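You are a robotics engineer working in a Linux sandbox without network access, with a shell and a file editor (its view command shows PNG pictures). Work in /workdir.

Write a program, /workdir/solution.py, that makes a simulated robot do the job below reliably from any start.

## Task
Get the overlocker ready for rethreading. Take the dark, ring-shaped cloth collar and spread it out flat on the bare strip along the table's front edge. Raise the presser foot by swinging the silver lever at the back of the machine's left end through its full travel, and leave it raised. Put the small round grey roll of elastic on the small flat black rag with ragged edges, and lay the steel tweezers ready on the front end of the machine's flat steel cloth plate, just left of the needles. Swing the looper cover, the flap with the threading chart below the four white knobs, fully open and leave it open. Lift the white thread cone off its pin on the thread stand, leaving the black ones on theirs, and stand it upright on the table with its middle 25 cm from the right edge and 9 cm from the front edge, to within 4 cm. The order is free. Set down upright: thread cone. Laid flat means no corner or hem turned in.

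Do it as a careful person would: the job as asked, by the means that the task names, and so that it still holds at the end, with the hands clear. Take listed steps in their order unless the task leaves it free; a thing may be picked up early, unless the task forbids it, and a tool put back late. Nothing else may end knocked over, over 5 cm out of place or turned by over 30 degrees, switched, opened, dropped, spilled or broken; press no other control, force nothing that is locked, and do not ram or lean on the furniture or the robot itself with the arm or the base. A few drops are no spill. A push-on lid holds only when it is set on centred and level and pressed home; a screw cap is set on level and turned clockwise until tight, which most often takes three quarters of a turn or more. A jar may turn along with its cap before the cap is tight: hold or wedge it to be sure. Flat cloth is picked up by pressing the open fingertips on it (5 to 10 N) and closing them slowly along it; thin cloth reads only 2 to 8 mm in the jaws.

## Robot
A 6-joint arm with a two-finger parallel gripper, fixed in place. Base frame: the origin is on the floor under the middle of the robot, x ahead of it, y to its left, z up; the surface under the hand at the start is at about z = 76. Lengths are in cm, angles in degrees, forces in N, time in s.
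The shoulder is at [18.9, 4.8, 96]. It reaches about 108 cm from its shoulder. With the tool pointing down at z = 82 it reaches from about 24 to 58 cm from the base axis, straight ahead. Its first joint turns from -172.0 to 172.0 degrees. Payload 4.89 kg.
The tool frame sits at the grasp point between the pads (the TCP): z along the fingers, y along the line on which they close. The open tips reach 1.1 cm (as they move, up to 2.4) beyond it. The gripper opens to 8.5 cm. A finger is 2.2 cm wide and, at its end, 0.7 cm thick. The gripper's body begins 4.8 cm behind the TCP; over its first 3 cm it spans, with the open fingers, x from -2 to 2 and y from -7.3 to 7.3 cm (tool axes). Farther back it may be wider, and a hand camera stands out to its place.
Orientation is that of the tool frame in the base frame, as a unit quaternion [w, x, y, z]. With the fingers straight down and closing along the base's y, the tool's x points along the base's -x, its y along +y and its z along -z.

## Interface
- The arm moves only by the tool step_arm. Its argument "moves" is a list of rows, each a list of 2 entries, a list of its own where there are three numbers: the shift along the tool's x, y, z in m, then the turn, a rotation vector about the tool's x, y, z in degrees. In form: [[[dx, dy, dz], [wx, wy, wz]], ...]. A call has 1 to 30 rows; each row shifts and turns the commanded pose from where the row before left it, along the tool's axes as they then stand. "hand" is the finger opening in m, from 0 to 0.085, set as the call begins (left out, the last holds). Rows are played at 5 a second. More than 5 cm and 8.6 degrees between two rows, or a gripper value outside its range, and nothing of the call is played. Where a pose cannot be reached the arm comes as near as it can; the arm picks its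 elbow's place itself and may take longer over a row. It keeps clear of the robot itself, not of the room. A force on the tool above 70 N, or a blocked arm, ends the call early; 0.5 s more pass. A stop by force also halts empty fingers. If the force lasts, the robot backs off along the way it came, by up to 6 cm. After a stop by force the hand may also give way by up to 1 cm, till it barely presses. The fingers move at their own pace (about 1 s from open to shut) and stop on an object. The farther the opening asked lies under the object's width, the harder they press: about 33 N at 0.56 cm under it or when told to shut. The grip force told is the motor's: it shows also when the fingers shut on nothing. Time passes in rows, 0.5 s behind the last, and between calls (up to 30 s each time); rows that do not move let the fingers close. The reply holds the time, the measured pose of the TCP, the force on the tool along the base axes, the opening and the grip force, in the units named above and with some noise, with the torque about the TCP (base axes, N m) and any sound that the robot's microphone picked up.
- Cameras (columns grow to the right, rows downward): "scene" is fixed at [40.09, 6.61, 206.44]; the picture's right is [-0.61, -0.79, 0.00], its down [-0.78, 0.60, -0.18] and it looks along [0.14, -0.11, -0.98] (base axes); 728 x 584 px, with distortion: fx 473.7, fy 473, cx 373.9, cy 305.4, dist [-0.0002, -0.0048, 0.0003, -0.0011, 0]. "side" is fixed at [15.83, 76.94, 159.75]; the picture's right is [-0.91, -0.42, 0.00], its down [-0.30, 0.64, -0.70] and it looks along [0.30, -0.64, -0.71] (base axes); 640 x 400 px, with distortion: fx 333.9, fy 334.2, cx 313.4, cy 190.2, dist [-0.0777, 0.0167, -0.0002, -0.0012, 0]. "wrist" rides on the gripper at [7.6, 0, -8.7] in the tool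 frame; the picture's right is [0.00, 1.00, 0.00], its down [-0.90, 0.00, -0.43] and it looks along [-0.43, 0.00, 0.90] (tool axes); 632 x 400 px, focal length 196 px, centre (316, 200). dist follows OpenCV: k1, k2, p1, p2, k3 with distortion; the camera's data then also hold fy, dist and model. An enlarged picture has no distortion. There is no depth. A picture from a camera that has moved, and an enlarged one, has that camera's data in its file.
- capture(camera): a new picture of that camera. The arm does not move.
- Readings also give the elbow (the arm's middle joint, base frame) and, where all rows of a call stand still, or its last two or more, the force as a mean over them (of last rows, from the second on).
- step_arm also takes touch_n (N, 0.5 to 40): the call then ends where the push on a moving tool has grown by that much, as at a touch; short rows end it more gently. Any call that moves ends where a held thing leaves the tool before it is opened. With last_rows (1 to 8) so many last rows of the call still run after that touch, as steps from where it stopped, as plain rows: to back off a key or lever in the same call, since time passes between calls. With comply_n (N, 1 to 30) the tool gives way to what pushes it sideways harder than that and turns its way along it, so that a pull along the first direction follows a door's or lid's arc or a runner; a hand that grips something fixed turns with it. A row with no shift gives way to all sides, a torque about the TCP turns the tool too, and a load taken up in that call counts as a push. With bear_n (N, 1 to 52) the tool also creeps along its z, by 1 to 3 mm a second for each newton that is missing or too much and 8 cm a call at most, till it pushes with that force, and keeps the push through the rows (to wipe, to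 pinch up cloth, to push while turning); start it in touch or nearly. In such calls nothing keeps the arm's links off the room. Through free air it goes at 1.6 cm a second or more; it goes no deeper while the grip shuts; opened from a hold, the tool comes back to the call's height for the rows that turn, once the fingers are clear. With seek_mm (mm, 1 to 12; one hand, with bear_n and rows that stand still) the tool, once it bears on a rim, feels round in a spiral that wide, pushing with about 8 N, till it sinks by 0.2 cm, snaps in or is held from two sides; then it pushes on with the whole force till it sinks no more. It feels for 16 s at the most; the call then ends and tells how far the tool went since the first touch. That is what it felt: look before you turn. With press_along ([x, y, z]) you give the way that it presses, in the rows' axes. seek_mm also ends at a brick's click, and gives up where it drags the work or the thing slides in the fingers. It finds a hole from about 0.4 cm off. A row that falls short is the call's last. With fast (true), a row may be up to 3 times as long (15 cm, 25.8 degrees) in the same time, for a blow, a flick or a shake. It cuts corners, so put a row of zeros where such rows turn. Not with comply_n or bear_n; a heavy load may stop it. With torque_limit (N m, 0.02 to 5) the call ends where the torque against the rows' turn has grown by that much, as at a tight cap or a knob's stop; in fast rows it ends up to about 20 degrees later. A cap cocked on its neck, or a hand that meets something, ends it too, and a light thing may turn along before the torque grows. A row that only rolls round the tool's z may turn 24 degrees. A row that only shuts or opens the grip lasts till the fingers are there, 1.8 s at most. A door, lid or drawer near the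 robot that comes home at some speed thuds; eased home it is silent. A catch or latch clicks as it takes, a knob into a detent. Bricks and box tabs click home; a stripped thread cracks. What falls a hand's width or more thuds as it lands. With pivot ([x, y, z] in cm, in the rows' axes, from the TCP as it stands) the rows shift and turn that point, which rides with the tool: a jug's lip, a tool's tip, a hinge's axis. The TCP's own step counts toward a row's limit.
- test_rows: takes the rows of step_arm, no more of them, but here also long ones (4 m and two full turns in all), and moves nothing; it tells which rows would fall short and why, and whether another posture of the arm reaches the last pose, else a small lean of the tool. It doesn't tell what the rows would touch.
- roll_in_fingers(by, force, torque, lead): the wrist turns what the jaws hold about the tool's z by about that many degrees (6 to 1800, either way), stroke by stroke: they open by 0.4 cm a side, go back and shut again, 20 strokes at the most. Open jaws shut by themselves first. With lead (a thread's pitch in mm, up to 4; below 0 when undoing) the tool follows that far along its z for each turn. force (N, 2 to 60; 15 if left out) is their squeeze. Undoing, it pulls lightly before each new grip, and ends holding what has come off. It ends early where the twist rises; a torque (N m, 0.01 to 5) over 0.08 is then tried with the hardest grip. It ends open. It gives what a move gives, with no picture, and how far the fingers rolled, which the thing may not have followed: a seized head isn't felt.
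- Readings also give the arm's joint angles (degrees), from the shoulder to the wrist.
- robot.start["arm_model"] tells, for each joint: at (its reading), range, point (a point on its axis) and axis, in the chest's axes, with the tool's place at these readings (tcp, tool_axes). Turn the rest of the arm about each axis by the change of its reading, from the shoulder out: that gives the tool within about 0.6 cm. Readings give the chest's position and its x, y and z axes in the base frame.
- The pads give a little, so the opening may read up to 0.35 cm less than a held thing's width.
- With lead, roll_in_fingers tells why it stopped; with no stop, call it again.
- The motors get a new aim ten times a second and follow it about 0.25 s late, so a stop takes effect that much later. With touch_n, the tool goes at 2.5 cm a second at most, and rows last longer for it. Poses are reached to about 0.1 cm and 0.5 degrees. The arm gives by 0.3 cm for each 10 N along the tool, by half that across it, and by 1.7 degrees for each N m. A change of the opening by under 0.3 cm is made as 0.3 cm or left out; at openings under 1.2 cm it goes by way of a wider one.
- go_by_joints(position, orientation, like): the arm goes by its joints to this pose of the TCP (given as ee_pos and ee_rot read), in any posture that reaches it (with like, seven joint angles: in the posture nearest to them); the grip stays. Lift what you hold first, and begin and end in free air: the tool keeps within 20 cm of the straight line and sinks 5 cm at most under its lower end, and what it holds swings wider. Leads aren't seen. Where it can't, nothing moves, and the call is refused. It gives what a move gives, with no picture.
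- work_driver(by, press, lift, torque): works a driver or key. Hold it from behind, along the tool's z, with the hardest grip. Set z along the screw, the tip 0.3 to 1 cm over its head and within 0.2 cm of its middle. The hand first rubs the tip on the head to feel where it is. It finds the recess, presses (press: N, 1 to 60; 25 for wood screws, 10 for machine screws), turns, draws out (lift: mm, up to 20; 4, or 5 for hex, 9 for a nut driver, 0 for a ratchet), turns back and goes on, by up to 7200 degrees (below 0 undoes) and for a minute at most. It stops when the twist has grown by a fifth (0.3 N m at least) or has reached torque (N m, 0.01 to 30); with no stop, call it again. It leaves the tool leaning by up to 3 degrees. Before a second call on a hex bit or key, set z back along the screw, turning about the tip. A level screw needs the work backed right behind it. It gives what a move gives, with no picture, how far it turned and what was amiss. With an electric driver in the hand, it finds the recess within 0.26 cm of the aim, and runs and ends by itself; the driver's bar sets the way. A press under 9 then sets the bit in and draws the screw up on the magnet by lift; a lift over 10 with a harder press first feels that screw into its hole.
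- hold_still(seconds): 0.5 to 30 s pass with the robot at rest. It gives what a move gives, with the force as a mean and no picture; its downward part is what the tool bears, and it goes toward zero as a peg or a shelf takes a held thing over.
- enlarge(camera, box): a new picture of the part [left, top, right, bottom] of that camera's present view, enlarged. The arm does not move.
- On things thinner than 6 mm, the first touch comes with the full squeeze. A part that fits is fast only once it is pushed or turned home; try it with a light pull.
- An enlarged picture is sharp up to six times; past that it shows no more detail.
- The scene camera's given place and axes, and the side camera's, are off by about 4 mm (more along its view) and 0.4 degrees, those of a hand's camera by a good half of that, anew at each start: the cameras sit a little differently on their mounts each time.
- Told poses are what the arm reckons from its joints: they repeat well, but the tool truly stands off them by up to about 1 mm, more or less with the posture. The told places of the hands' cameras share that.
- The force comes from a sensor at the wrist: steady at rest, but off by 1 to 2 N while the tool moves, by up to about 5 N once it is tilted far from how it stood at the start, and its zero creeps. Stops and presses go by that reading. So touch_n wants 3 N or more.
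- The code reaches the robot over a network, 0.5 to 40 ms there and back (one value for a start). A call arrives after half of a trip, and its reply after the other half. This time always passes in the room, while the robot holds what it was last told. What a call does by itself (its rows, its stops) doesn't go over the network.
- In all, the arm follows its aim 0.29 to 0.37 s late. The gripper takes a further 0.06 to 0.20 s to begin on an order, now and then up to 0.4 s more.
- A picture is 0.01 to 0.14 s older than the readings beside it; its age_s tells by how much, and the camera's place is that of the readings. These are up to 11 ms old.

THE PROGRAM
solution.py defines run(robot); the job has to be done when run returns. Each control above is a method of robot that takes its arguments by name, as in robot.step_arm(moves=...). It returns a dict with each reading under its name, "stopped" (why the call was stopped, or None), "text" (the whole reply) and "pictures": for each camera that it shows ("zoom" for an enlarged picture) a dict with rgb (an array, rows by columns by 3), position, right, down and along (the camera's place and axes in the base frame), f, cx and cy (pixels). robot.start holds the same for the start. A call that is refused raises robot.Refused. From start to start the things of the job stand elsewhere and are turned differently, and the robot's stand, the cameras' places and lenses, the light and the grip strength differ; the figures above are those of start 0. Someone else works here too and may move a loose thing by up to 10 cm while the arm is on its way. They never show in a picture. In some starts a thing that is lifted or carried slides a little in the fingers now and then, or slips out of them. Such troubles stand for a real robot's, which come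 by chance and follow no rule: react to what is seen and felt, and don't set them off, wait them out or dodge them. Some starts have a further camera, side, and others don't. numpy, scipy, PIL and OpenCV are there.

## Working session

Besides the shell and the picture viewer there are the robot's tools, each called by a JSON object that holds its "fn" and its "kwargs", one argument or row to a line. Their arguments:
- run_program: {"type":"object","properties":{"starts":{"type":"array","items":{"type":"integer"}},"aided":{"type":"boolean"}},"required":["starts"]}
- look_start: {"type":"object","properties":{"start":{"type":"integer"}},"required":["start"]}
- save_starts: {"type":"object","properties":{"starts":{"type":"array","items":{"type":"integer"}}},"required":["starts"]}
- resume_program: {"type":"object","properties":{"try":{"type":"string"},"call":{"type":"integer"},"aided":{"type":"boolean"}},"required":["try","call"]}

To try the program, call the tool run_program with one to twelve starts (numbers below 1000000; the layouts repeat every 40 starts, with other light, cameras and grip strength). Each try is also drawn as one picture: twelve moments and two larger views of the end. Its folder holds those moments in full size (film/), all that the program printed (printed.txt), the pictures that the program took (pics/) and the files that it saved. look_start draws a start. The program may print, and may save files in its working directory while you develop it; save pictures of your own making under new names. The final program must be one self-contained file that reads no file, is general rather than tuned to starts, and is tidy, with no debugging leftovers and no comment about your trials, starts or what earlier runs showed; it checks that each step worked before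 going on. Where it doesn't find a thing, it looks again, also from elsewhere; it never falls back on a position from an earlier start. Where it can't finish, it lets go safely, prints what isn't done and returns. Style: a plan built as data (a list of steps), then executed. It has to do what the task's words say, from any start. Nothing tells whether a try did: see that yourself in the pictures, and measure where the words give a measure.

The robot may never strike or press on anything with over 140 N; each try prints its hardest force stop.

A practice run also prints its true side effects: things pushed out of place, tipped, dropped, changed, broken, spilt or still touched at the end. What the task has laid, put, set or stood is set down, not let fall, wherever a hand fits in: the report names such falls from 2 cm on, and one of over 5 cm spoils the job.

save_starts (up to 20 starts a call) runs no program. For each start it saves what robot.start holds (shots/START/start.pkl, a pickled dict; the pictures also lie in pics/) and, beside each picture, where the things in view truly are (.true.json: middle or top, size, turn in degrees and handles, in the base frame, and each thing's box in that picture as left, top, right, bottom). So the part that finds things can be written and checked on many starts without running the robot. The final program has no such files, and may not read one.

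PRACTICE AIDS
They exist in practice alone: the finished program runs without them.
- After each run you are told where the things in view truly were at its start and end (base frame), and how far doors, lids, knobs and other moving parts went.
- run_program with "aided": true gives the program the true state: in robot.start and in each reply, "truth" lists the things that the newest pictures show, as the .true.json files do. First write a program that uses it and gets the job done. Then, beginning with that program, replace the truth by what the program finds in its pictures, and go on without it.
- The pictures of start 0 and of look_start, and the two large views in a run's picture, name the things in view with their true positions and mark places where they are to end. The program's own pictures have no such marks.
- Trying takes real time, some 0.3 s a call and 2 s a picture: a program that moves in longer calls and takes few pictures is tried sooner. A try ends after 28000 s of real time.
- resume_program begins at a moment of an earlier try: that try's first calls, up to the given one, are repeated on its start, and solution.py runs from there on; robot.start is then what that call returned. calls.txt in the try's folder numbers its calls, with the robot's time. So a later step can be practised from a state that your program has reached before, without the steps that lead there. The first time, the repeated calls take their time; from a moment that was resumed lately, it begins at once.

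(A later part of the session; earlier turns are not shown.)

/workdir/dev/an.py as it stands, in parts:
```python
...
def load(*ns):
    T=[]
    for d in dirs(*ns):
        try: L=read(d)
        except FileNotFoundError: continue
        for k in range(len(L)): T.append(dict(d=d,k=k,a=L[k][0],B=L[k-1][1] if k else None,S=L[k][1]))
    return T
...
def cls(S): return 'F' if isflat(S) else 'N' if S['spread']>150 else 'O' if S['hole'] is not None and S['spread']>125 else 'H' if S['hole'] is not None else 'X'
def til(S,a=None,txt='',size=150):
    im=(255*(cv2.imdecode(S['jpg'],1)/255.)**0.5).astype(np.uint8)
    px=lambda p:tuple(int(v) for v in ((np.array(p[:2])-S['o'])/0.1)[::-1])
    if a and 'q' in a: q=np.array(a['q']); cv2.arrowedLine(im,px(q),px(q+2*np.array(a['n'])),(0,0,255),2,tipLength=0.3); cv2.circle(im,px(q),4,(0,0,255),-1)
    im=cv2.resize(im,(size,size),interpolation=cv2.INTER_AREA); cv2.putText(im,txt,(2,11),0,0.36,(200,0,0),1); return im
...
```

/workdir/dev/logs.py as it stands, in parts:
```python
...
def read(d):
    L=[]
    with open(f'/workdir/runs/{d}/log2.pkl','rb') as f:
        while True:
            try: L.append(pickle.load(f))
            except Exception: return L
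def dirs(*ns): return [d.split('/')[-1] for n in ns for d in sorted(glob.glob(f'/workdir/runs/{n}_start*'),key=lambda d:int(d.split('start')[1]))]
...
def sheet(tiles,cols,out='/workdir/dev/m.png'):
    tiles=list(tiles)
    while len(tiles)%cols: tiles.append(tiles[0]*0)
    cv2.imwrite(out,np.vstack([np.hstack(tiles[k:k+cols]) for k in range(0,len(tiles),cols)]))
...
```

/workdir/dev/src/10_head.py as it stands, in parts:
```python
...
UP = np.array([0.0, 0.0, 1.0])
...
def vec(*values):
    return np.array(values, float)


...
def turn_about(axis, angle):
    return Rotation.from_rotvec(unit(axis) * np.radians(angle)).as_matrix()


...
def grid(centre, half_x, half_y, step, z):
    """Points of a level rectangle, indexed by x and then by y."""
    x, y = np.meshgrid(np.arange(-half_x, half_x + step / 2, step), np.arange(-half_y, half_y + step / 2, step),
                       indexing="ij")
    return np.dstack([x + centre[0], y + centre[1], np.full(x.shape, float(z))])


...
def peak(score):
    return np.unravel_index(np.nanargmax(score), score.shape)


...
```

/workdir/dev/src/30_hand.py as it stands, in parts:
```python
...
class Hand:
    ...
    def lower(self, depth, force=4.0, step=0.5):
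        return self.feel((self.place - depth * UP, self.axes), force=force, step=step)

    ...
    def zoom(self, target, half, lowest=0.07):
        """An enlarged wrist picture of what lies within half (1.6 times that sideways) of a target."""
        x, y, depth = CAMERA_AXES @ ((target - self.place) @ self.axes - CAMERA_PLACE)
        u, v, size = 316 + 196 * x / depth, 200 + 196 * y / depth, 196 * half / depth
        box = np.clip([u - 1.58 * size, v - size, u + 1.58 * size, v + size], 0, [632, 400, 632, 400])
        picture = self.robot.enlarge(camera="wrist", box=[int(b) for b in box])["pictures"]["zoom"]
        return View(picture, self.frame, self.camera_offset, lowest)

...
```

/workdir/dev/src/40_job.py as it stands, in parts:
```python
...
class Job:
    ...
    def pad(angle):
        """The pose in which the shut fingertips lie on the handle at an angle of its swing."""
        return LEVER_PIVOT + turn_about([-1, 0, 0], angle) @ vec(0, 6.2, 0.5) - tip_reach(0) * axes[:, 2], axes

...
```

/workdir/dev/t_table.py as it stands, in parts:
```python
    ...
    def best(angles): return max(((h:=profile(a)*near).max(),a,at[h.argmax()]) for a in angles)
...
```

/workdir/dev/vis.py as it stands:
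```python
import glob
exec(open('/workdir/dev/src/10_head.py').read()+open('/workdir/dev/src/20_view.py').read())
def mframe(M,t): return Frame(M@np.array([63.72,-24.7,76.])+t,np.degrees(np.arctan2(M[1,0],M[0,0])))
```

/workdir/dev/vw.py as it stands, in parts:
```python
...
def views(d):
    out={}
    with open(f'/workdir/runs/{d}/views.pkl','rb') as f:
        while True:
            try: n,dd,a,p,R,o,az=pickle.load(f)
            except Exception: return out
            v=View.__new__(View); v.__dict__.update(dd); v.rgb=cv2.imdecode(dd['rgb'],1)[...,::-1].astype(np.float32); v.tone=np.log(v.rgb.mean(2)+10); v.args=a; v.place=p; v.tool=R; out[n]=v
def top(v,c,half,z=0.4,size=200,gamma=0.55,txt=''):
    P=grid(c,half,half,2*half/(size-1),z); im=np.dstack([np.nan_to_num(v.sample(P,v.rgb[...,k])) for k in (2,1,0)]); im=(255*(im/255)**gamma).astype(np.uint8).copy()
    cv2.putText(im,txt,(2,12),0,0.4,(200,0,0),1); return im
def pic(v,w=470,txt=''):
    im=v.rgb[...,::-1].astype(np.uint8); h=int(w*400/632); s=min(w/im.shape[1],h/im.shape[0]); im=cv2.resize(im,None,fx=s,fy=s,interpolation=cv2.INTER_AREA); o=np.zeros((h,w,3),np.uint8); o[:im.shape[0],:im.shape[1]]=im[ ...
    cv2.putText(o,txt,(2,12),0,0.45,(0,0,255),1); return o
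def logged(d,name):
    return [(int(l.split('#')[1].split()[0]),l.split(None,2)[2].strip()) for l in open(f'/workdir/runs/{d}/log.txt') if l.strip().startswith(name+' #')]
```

```bash
cd /workdir/dev; python - <<'E'
from an import *
for d in dirs('025'):
    T=[t for t in load('025') if t['d']==d]
    print(d[4:],''.join(cls(t['S']) if 'err' not in t['a'] else cls(t['S']).lower() for t in T))
T=[t for t in load('025') if t['d'].endswith('87')][:72]
sheet([til(t['S'],T[i+1]['a'] if i+1<len(T) else None,'%d %.0f/%.0f %s'%(i,t['S']['area'],t['S']['spread'],'E' if 'err' in t['a'] else '')) for i,t in enumerate(T)],12)
print(T[0]['S']['truth'])
E
```

```text
start83 
start86 FfOHOHXXXHHHhOOoOHOHONFFFHhHxXXXXXXXHONFXXXxHHONONHFNNNNFFXXXOoNHOHOOXxNNNONFOXXxxXxXXOoxXXXXxxxxxHX
start87 OoXXxxXXXHHHXxxOoXXXHxxxXXXxXXxOOHHXHHONFFxXXHxxxXOOOhXNFFNNfFFFFFOONXXhHXHhOoHONHHXXxHXXxHHOHOHOHhF
start89 OONFFXXxxXOXHHXxHXXOXXXXNOOOHOoOOOHOXXNfFFXHNX
start92 
start110 ffHHHHOOOHHHhHHXHXXXHHHHOOOHHxHHhXxXxXHHXHHOooNfOFOOOHOFFFOOHHXHHNXXXXXXXxXXXxxxxXxXXXXXXXXxXXXXXXX
start114 FFNHXOFFHxOHxXXXXXxxXxxHHHHHOHOoXXXXXXHhHOOHXxxXxXxXXxXXxXHHHHHHXxxxxxXxhXXxXxXxXXXXXXxXXXXxXXXHXHXx
start115 XXxXOoHHHXXXOOxxxxxHXXXXXxXXHOHXXxHhOxxxxXxxXXHNonHXHOOoHhONOHNNNnNNONNnHNNXxXXXhNNNNnNNONOnNNOnHN
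[{'name': 'collar', 'centre': [43.2, 37.5, 76.5], 'corners': [[49.4, 33.4, 76.1], [43.3, 47.7, 76.1], [37.0, 42.7, 76.5], [41.4, 30.4, 76.4]], 'top_z': 78.6, 'own_corners': [[36.9, 41.3, 76.3], [38.8, 32.1, 76.1], [49.4, 33.4, 76.1], [43.3, 47.7, 76.1]], 'lies_open': 1.0}]
```

View /workdir/dev/m.png

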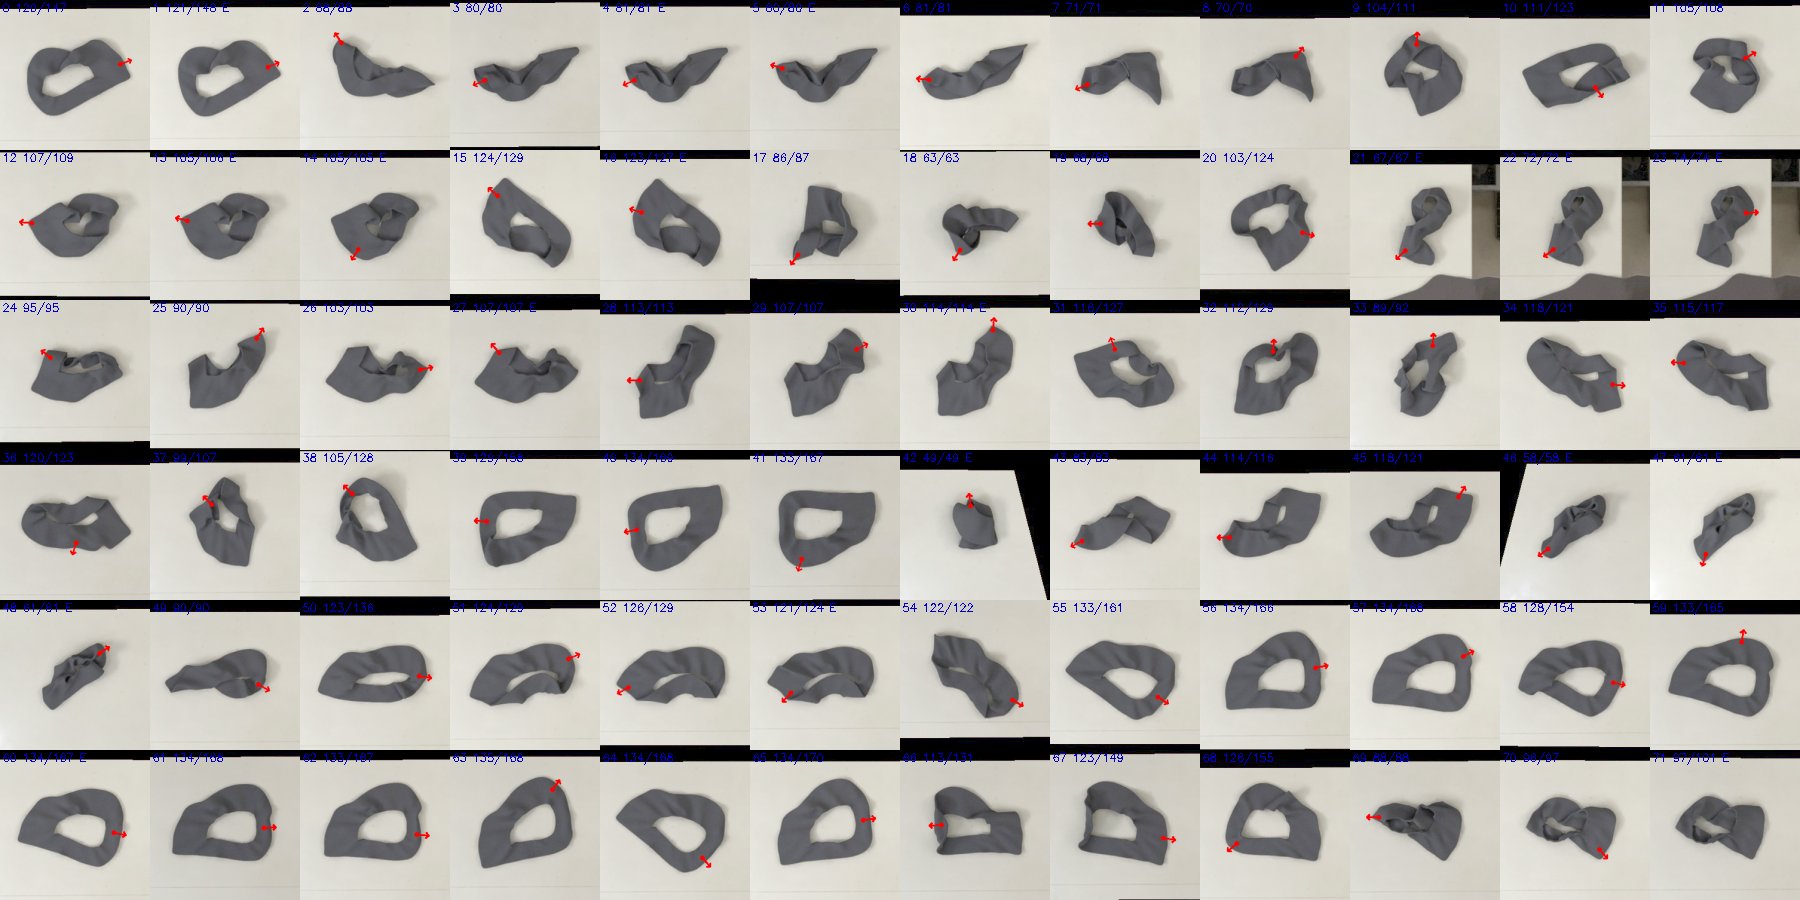

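```bash
cd /workdir/dev; python - <<'E'
from vw import *
tiles=[];big=[]
for d in dirs('024','025'):
    V=views(d); n=logged(d,'find_draped_band')[0][0]; m,txt=logged(d,'find_collar')[0]
    c=np.array([float(x) for x in txt.split('[')[1].split(']')[0].split()])
    tiles.append(top(V[m],c,12,size=280,txt=d[9:]+' '+' '.join(txt.split()[:5])))
    print(d,logged(d,'find_draped_band')[0][1],txt[:60])
    if len(big)<1: big.append(V[n])
sheet(tiles,6)
E
ls ../runs/0{03,04,05,06,07,08,09,10,11,12,13,14,15}*/pics/*zoom.png | wc -l; head -c 1500 e5.py; grep -l "collar\|pinch" e*.py
```

```text
024_start49 [-1.3 18.5  6.6] area 139 spread 174 mid [-26.81  47.86   0.  ] cut False
024_start68 [-1.3  18.45  6.6 ] area 97 spread 108 mid [-26.47  48.02   0.  ] cut False
024_start75 [-1.3 18.5  6.6] area 113 spread 125 mid [-27.33  46.56   0.  ] cut False
025_start83 [-1.3 18.5  6.6] area 129 spread 159 mid [-26.4   46.56   0.  ] cut False
025_start86 [-1.3  18.45  6.6 ] area 135 spread 168 mid [-27.01  47.68   0.  ] cut False
025_start87 [-1.3 18.4  6.6] area 120 spread 147 mid [-25.91  48.01   0.  ] cut False
025_start89 [-1.3  18.45  6.6 ] area 118 spread 131 mid [-27.62  48.29   0.  ] cut False
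025_start92 [-1.3  18.55  6.6 ] area 132 spread 162 mid [-27.05  47.42   0.  ] cut False
025_start110 [-1.3  18.45  6.6 ] area 138 spread 173 mid [-27.5   47.18   0.  ] cut False
025_start114 [-1.3  18.45  6.6 ] area 138 spread 173 mid [-26.12  46.25   0.  ] cut False
025_start115 [-1.3  18.45  6.6 ] area 105 spread 107 mid [-26.39  48.49   0.  ] cut False
135
def run(robot):
    A=X(robot,13); c=[34,21,76]; A.quiet=True
    R=lean(-90,0)
    A.mv(([34.8,22.8,84],R),hand=0.0)
    A.mv(([34.8,22.8,77],R),step=0.5,touch_n=3)
    z0=A.now()[0][2]; A.side(c)
    for op in (2,4,6):
        A.mv(([34.8-op/4,22.8,z0+0.1-2.4+tipz(op)],R),hand=op/100); A.hold(3); A.side(c)
    A.mv(([33.3,22.8,86],R),step=1.5)
    top(A,c)
e10.py
e11.py
e12.py
e13.py
e14.py
e15.py
e3.py
e4.py
e6.py
e7.py
```

View /workdir/dev/m.png

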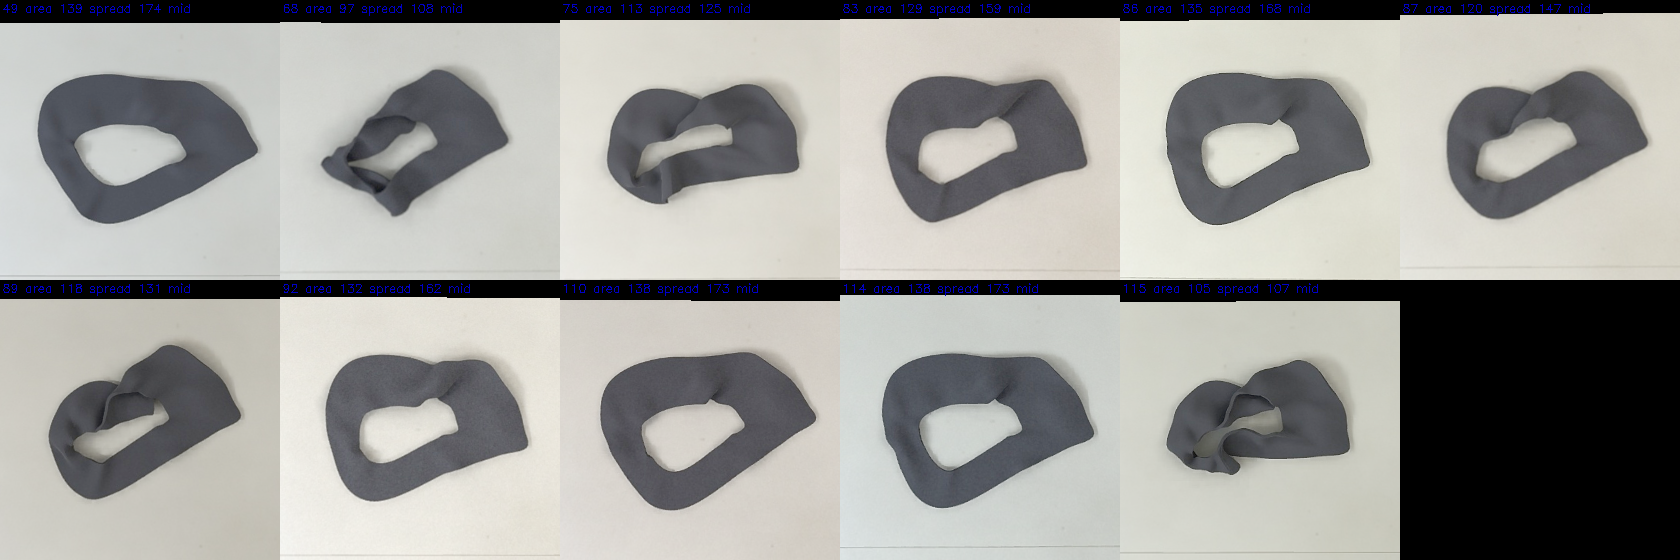

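```bash
cd /workdir/dev; python - <<'E'
from vw import *
d='025_start114'; V=views(d); n=logged(d,'find_draped_band')[0][0]
T=[pic(V[n],700)]
import glob
for f in sorted(glob.glob('/workdir/runs/00[1-5]*/pics/*zoom.png'))[:400]: pass
fs=sorted(glob.glob('/workdir/runs/00[1-4]*/pics/*zoom.png')); print(len(fs),[f.split('runs/')[1] for f in fs][:40])
sheet(T,1)
E
cat e3.py | head -30; cat e4.py | head -30
```

```text
13 ['003_start0/pics/001_zoom.png', '003_start0/pics/002_zoom.png', '003_start0/pics/003_zoom.png', '003_start0/pics/004_zoom.png', '004_start0/pics/002_zoom.png', '004_start0/pics/004_zoom.png', '004_start0/pics/007_zoom.png', '004_start0/pics/011_zoom.png', '004_start0/pics/013_zoom.png', '004_start0/pics/015_zoom.png', '004_start0/pics/017_zoom.png', '004_start0/pics/020_zoom.png', '004_start0/pics/023_zoom.png']
def run(robot):
    A=Arm(robot)
    def look(t,half=11):
        truth(szoom(robot,'side',t,half),'collar')
    R=lean(-45,25); c=np.array([65.8,-5.0,82.6]); p=c-1.1*R[:,0]*0.6-2.25*R[:,2]
    A.go(([50,-5,100],R),(p+4*UP,R),hand=0.035)
    look(c+[0,0,6],14)
    A.go((p-1*UP,R),step=0.5,touch_n=4)
    A.still(5,bear_n=7,press_along=(R.T@-UP).tolist())
    wzoom(A,c,5)
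    A.still(5,bear_n=7,press_along=(R.T@-UP).tolist(),hand=0.0)
    wzoom(A,c,5); look(c)
    A.go((p+[-1,1,5],R),step=1); look(c)
    A.go((p+[-5,2,11],R),step=1); look(c+[-5,2,2])
    A.go(([48,-2,97],DOWN),step=2); look([48,-2,88],13)
    szoom(robot,'scene',[48,-2,88],16)
    A.go(([45,-2,90],DOWN),step=2); look([45,-2,82])
    A.go(([40,-2,85],DOWN),step=1); look([42,-2,80])
    A.go(([34,-2,80],DOWN),step=1); look([38,-2,78])
    A.go(([31,-2,78.8],DOWN),step=1); look([38,-2,78])
    A.still(3,hand=0.04); look([38,-2,78])
    A.go(([31,-2,88],DOWN),step=2); look([38,-2,78])
    A.go(([42,-2,95],DOWN),step=2,hand=0.085); truth(wzoom(A,[37,-2,76],11),'collar')
def pinch(A,c,R,op,via=None):
    c=np.array(c,float); tilt=np.degrees(np.arccos(-R[2,2])); p=c-(0.66*R[:,0] if tilt>5 else 0)-tipz(op)*R[:,2]
    A.mv(*([(via,R)] if via else []),(p+3*UP,R),hand=op/100)
    A.mv((p-1*UP,R),step=0.5,touch_n=4)
    A.hold(3,bear_n=6,press_along=A.downax())
    A.hold(4,bear_n=6,press_along=A.downax(),hand=0.0)
    return A.now()[0]
def release(A,op=0.05):
    p,R=A.now()
    A.mv((p-2*UP,R),step=0.4,touch_n=4)
    A.hold(5,bear_n=4,press_along=A.downax(),hand=op)
    p,R=A.now(); A.mv((p+6*UP,R),step=1.5)
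def top(A,c):
    A.mv(([c[0]+6,c[1],96],DOWN),hand=0.085); A.wrist([c[0],c[1],76],13,'END')
def run(robot):
    A=X(robot); A.quiet=True
    k={8:'A',10:'B',13:'C',16:'D'}[A.id]; print('EXP',k)
    A.mv(([45,-5,112],DOWN))
    if k in 'AB':
        R=lean(-45,25); p=pinch(A,[65.8,-5,82.6],R,3.5,[50,-5,100])
        A.mv((p+[-1,1,5],R),(p+[-5,3,12],R),step=1.5)
        R=lean(-90,0)
        A.mv(([36,32,97],R),step=3); A.side([36,32,87])
        if k=='A':
            A.mv(([36,30,92],R),([36,22,84],R),step=1); A.side([36,26,80]); A.mv(([36,14,79.3],R),step=1)
        else:
            A.mv(([36,30,93],R),([36,12,86],R),step=2); A.side([36,16,80]); A.mv(([36,0,79.3],R),step=2)
        c=A.now()[0]+[0,7,0]; c[2]=77; A.side(c)
        release(A,0.06); A.side(c); top(A,c)
    if k=='C':
```

View /workdir/dev/m.png

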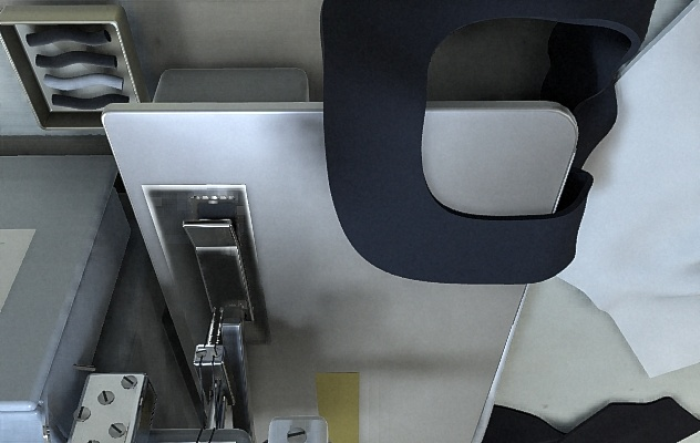

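```bash
cd /workdir/dev; python - <<'E'
from an import *
T=load('025')
tl=[]
for t in T:
    if '70 N' in t['a'].get('err',''):
        a=t['a']; print(t['k'],np.round(a['q'],1),np.round(a['n'],2),a.get('op'),a['speed'],'reach %.1f'%np.hypot(a['q'][0]+63.72-6,a['q'][1]-24.7-20),t['B']['truth'][0]['top_z']); tl.append(til(t['B'],a,str(t['k']),200))
sheet(tl,7)
R=[]
for t in T:
    S=t['S']
    if S['truth']:
        g=cv2.imdecode(S['jpg'],1).mean(2); m=(g<0.45*np.percentile(g,75))&(g>8); n,lab,st,ce=cv2.connectedComponentsWithStats(m.astype(np.uint8)); m=lab==lab[tuple(np.argwhere(m)[np.linalg.norm(np.argwhere(m)-125,axis=1).argmin()])]
        hull=cv2.contourArea(cv2.convexHull(np.argwhere(m)))/100
        C=np.array(S['truth'][0]['own_corners'])[:,:2]; quad=cv2.contourArea(cv2.convexHull(C.astype(np.float32)))
        R.append((S['truth'][0]['lies_open'],S['area'],S['spread'],hull,quad))
R=np.array(R); k=R[:,0]<0.99
for i,n in enumerate(['area','spread','hull','quad'],1): r=R[k,i]/R[k,0]; print(n,'corr %.3f ratio %.1f +- %.1f'%(np.corrcoef(R[k,0],R[k,i])[0,1],np.median(r),r.std()))
E
```

```text
18 [-8.6  6.7  0.2] [0.49 0.87 0.  ] None 7.0 reach 62.2 78.6
35 [-29.4  46.4   0.2] [-0.71 -0.71  0.  ] None 11.0 reach 28.3 78.4
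38 [-6.9  3.8  0.2] [0.65 0.76 0.  ] None 7.0 reach 65.3 82.8
39 [-8.6  6.5  0.2] [0.42 0.91 0.  ] None 2.0 reach 62.2 83.3
48 [-25.2  55.8   0.2] [0.06 1.   0.  ] 0.32 2.0 reach 34.4 77.8
area corr 0.967 ratio 119.9 +- 7.3
spread corr 0.959 ratio 124.0 +- 8.8
hull corr 0.849 ratio 135.4 +- 16.2
quad corr 0.716 ratio 61.7 +- 22.9
```

View /workdir/dev/m.png

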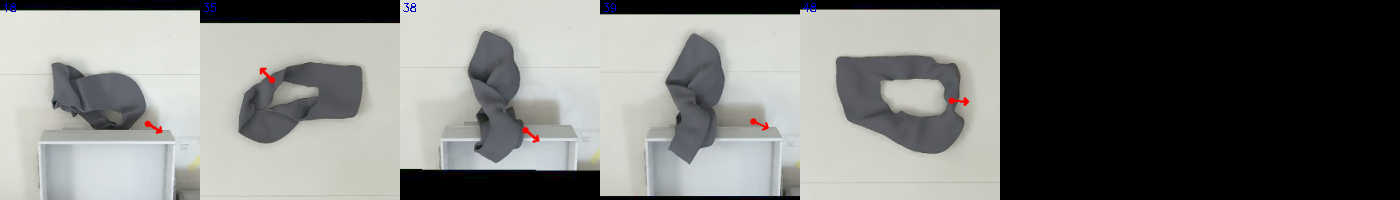

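```bash
cd /workdir/dev; cat > tpl.py <<'E'
from an import *
from scipy import ndimage
def maskof(S):
    g=cv2.imdecode(S['jpg'],1).mean(2); m=(g<0.45*np.percentile(g,75))&(g>8); m=cv2.morphologyEx(m.astype(np.uint8),cv2.MORPH_OPEN,np.ones((3,3))); n,lab,st,ce=cv2.connectedComponentsWithStats(m); P=np.argwhere(m)
    return (lab==lab[tuple(P[np.linalg.norm(P-125,axis=1).argmin()])]).astype(np.uint8)
if __name__=='__main__':
    T=load('025'); F=[t['S'] for t in T if t['S']['spread']>170 and t['S']['area']>135]; print(len(F),[(round(S['area']),round(S['spread'])) for S in F])
    S=max(F,key=lambda S:S['spread']); m=maskof(S)
    cs,h=cv2.findContours(m,cv2.RETR_CCOMP,cv2.CHAIN_APPROX_NONE); cs=sorted(cs,key=len)[-2:]
    hole=cs[0][:,0].mean(0); out=cs[1][:,0]; tip=out[np.linalg.norm(out-hole,axis=1).argmax()]
    C=np.array(S['truth'][0]['own_corners']); print(C)
    a=np.arctan2(*(S['narrow'][:2])); R=np.array([[np.cos(a),np.sin(a)],[-np.sin(a),np.cos(a)]])
    im=np.full((400,400,3),255,np.uint8)
    for c,e in zip(cs,(2.5,2.5)):
        p=(cv2.approxPolyDP(c,e,True)[:,0]-hole)@R.T/10; print(np.round(p,1).tolist()); cv2.polylines(im,[(p*15+200).astype(int)],True,(0,0,0))
    sheet([im,cv2.resize(til(S,size=400),(400,400))],2)
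E
python tpl.py
```

```text
17 [(137, 171), (136, 171), (136, 171), (136, 171), (137, 171), (136, 171), (138, 172), (136, 171), (138, 173), (137, 171), (137, 172), (136, 173), (136, 172), (139, 173), (139, 173), (135, 171), (136, 172)]
[[37.3 30.5 76.3]
 [39.2 18.8 76.1]
 [50.1 22.1 76.2]
 [44.3 36.4 76.1]]
[[-4.4, -0.1], [-4.5, -1.3], [-4.1, -1.7], [2.3, -2.8], [3.5, -2.0], [4.1, 0.8], [3.5, 2.3], [1.3, 2.7], [-2.4, 1.6], [-3.3, 1.7]]
[[5.9, 5.2], [6.8, 1.7], [6.5, 0.4], [6.6, -1.6], [6.3, -3.4], [5.0, -5.2], [3.7, -5.7], [1.9, -5.7], [-2.7, -4.8], [-10.0, -4.1], [-9.8, -0.0], [-8.3, 3.2], [-7.5, 3.9], [-1.5, 6.5], [1.5, 7.3], [4.6, 6.7]]
```

View /workdir/dev/m.png

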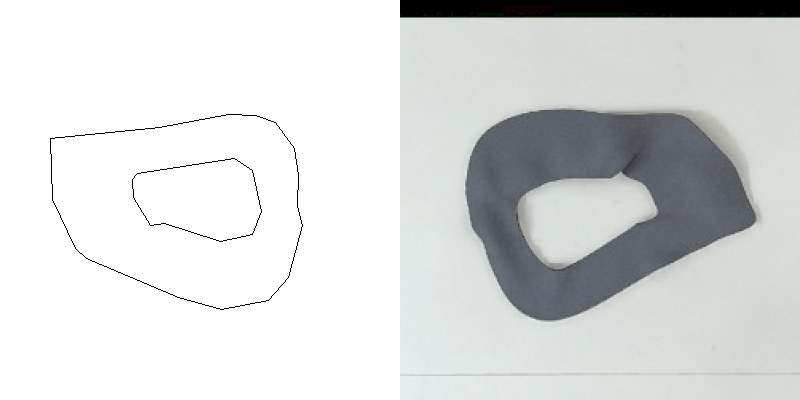

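```bash
cd /workdir/dev; cat > fit.py <<'E'
COLLAR_HEM = np.array([[-10.0, -4.1], [-2.7, -4.8], [3.0, -5.8], [5.0, -5.2], [6.4, -3.2], [6.8, 1.7], [6.0, 5.2], [4.5, 6.7], [1.5, 7.3],
                       [-1.5, 6.6], [-7.9, 3.7], [-9.7, 0.0]])
COLLAR_HOLE = np.array([[-4.4, -1.6], [2.3, -2.8], [3.5, -2.0], [4.1, 0.8], [3.5, 2.3], [1.3, 2.7], [-3.3, 1.5], [-4.4, 0.0]])
def fit_shape(mask):
    """mask: 0.1 cm grid. returns function mapping shape coords to grid cm, score"""
    step=0.3
    m=cv2.resize(np.pad(mask.astype(np.float32),60),None,fx=1/3,fy=1/3,interpolation=cv2.INTER_AREA)
    def feat(im):
        b=cv2.GaussianBlur(im,(0,0),1.2); gx,gy=np.gradient(b); return np.dstack([0.16*im,gx,gy]).astype(np.float32)
    M=feat(m); best=[]
    for mirror in (1,-1):
        for az in range(0,360,6):
            A=turn_about(UP,az)[:2,:2]*[1,mirror]; im=np.zeros((81,81),np.uint8)
            cv2.fillPoly(im,[np.round((p@A.T/step+40)[:,::-1]*16).astype(np.int32) for p in (COLLAR_HEM,COLLAR_HOLE)],1,shift=4)
            sc=cv2.matchTemplate(M,feat(im.astype(np.float32)),cv2.TM_CCORR); i,j=peak(sc); best.append((sc[i,j],az,mirror,i,j))
    s,az,mirror,i,j=max(best)
    return turn_about(UP,az)[:2,:2]*[1,mirror],(vec(i,j)+40+1/3)*step-6,s
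E
python - <<'E'
from tpl import *
from vis import *
exec(open('fit.py').read())
import time
T=[t for t in load('025') if t['d'].endswith(('86','87')) and t['S']['area']>100][:72]
tl=[]; t0=time.time()
for t in T:
    S=t['S']; A,c,s=fit_shape(maskof(S)); im=til(S,size=251)
    for p in (COLLAR_HEM,COLLAR_HOLE): cv2.polylines(im,[((p@A.T+c)*10)[:,::-1].astype(np.int32)],True,(0,0,255),1)
    im=cv2.resize(im,(150,150),interpolation=cv2.INTER_AREA); cv2.putText(im,'%.0f/%.0f s%.0f'%(S['area'],S['spread'],s),(2,11),0,0.36,(200,0,0),1); tl.append(im)
print((time.time()-t0)/72); sheet(tl,12)
E
```

```text
0.4814448522196876
```

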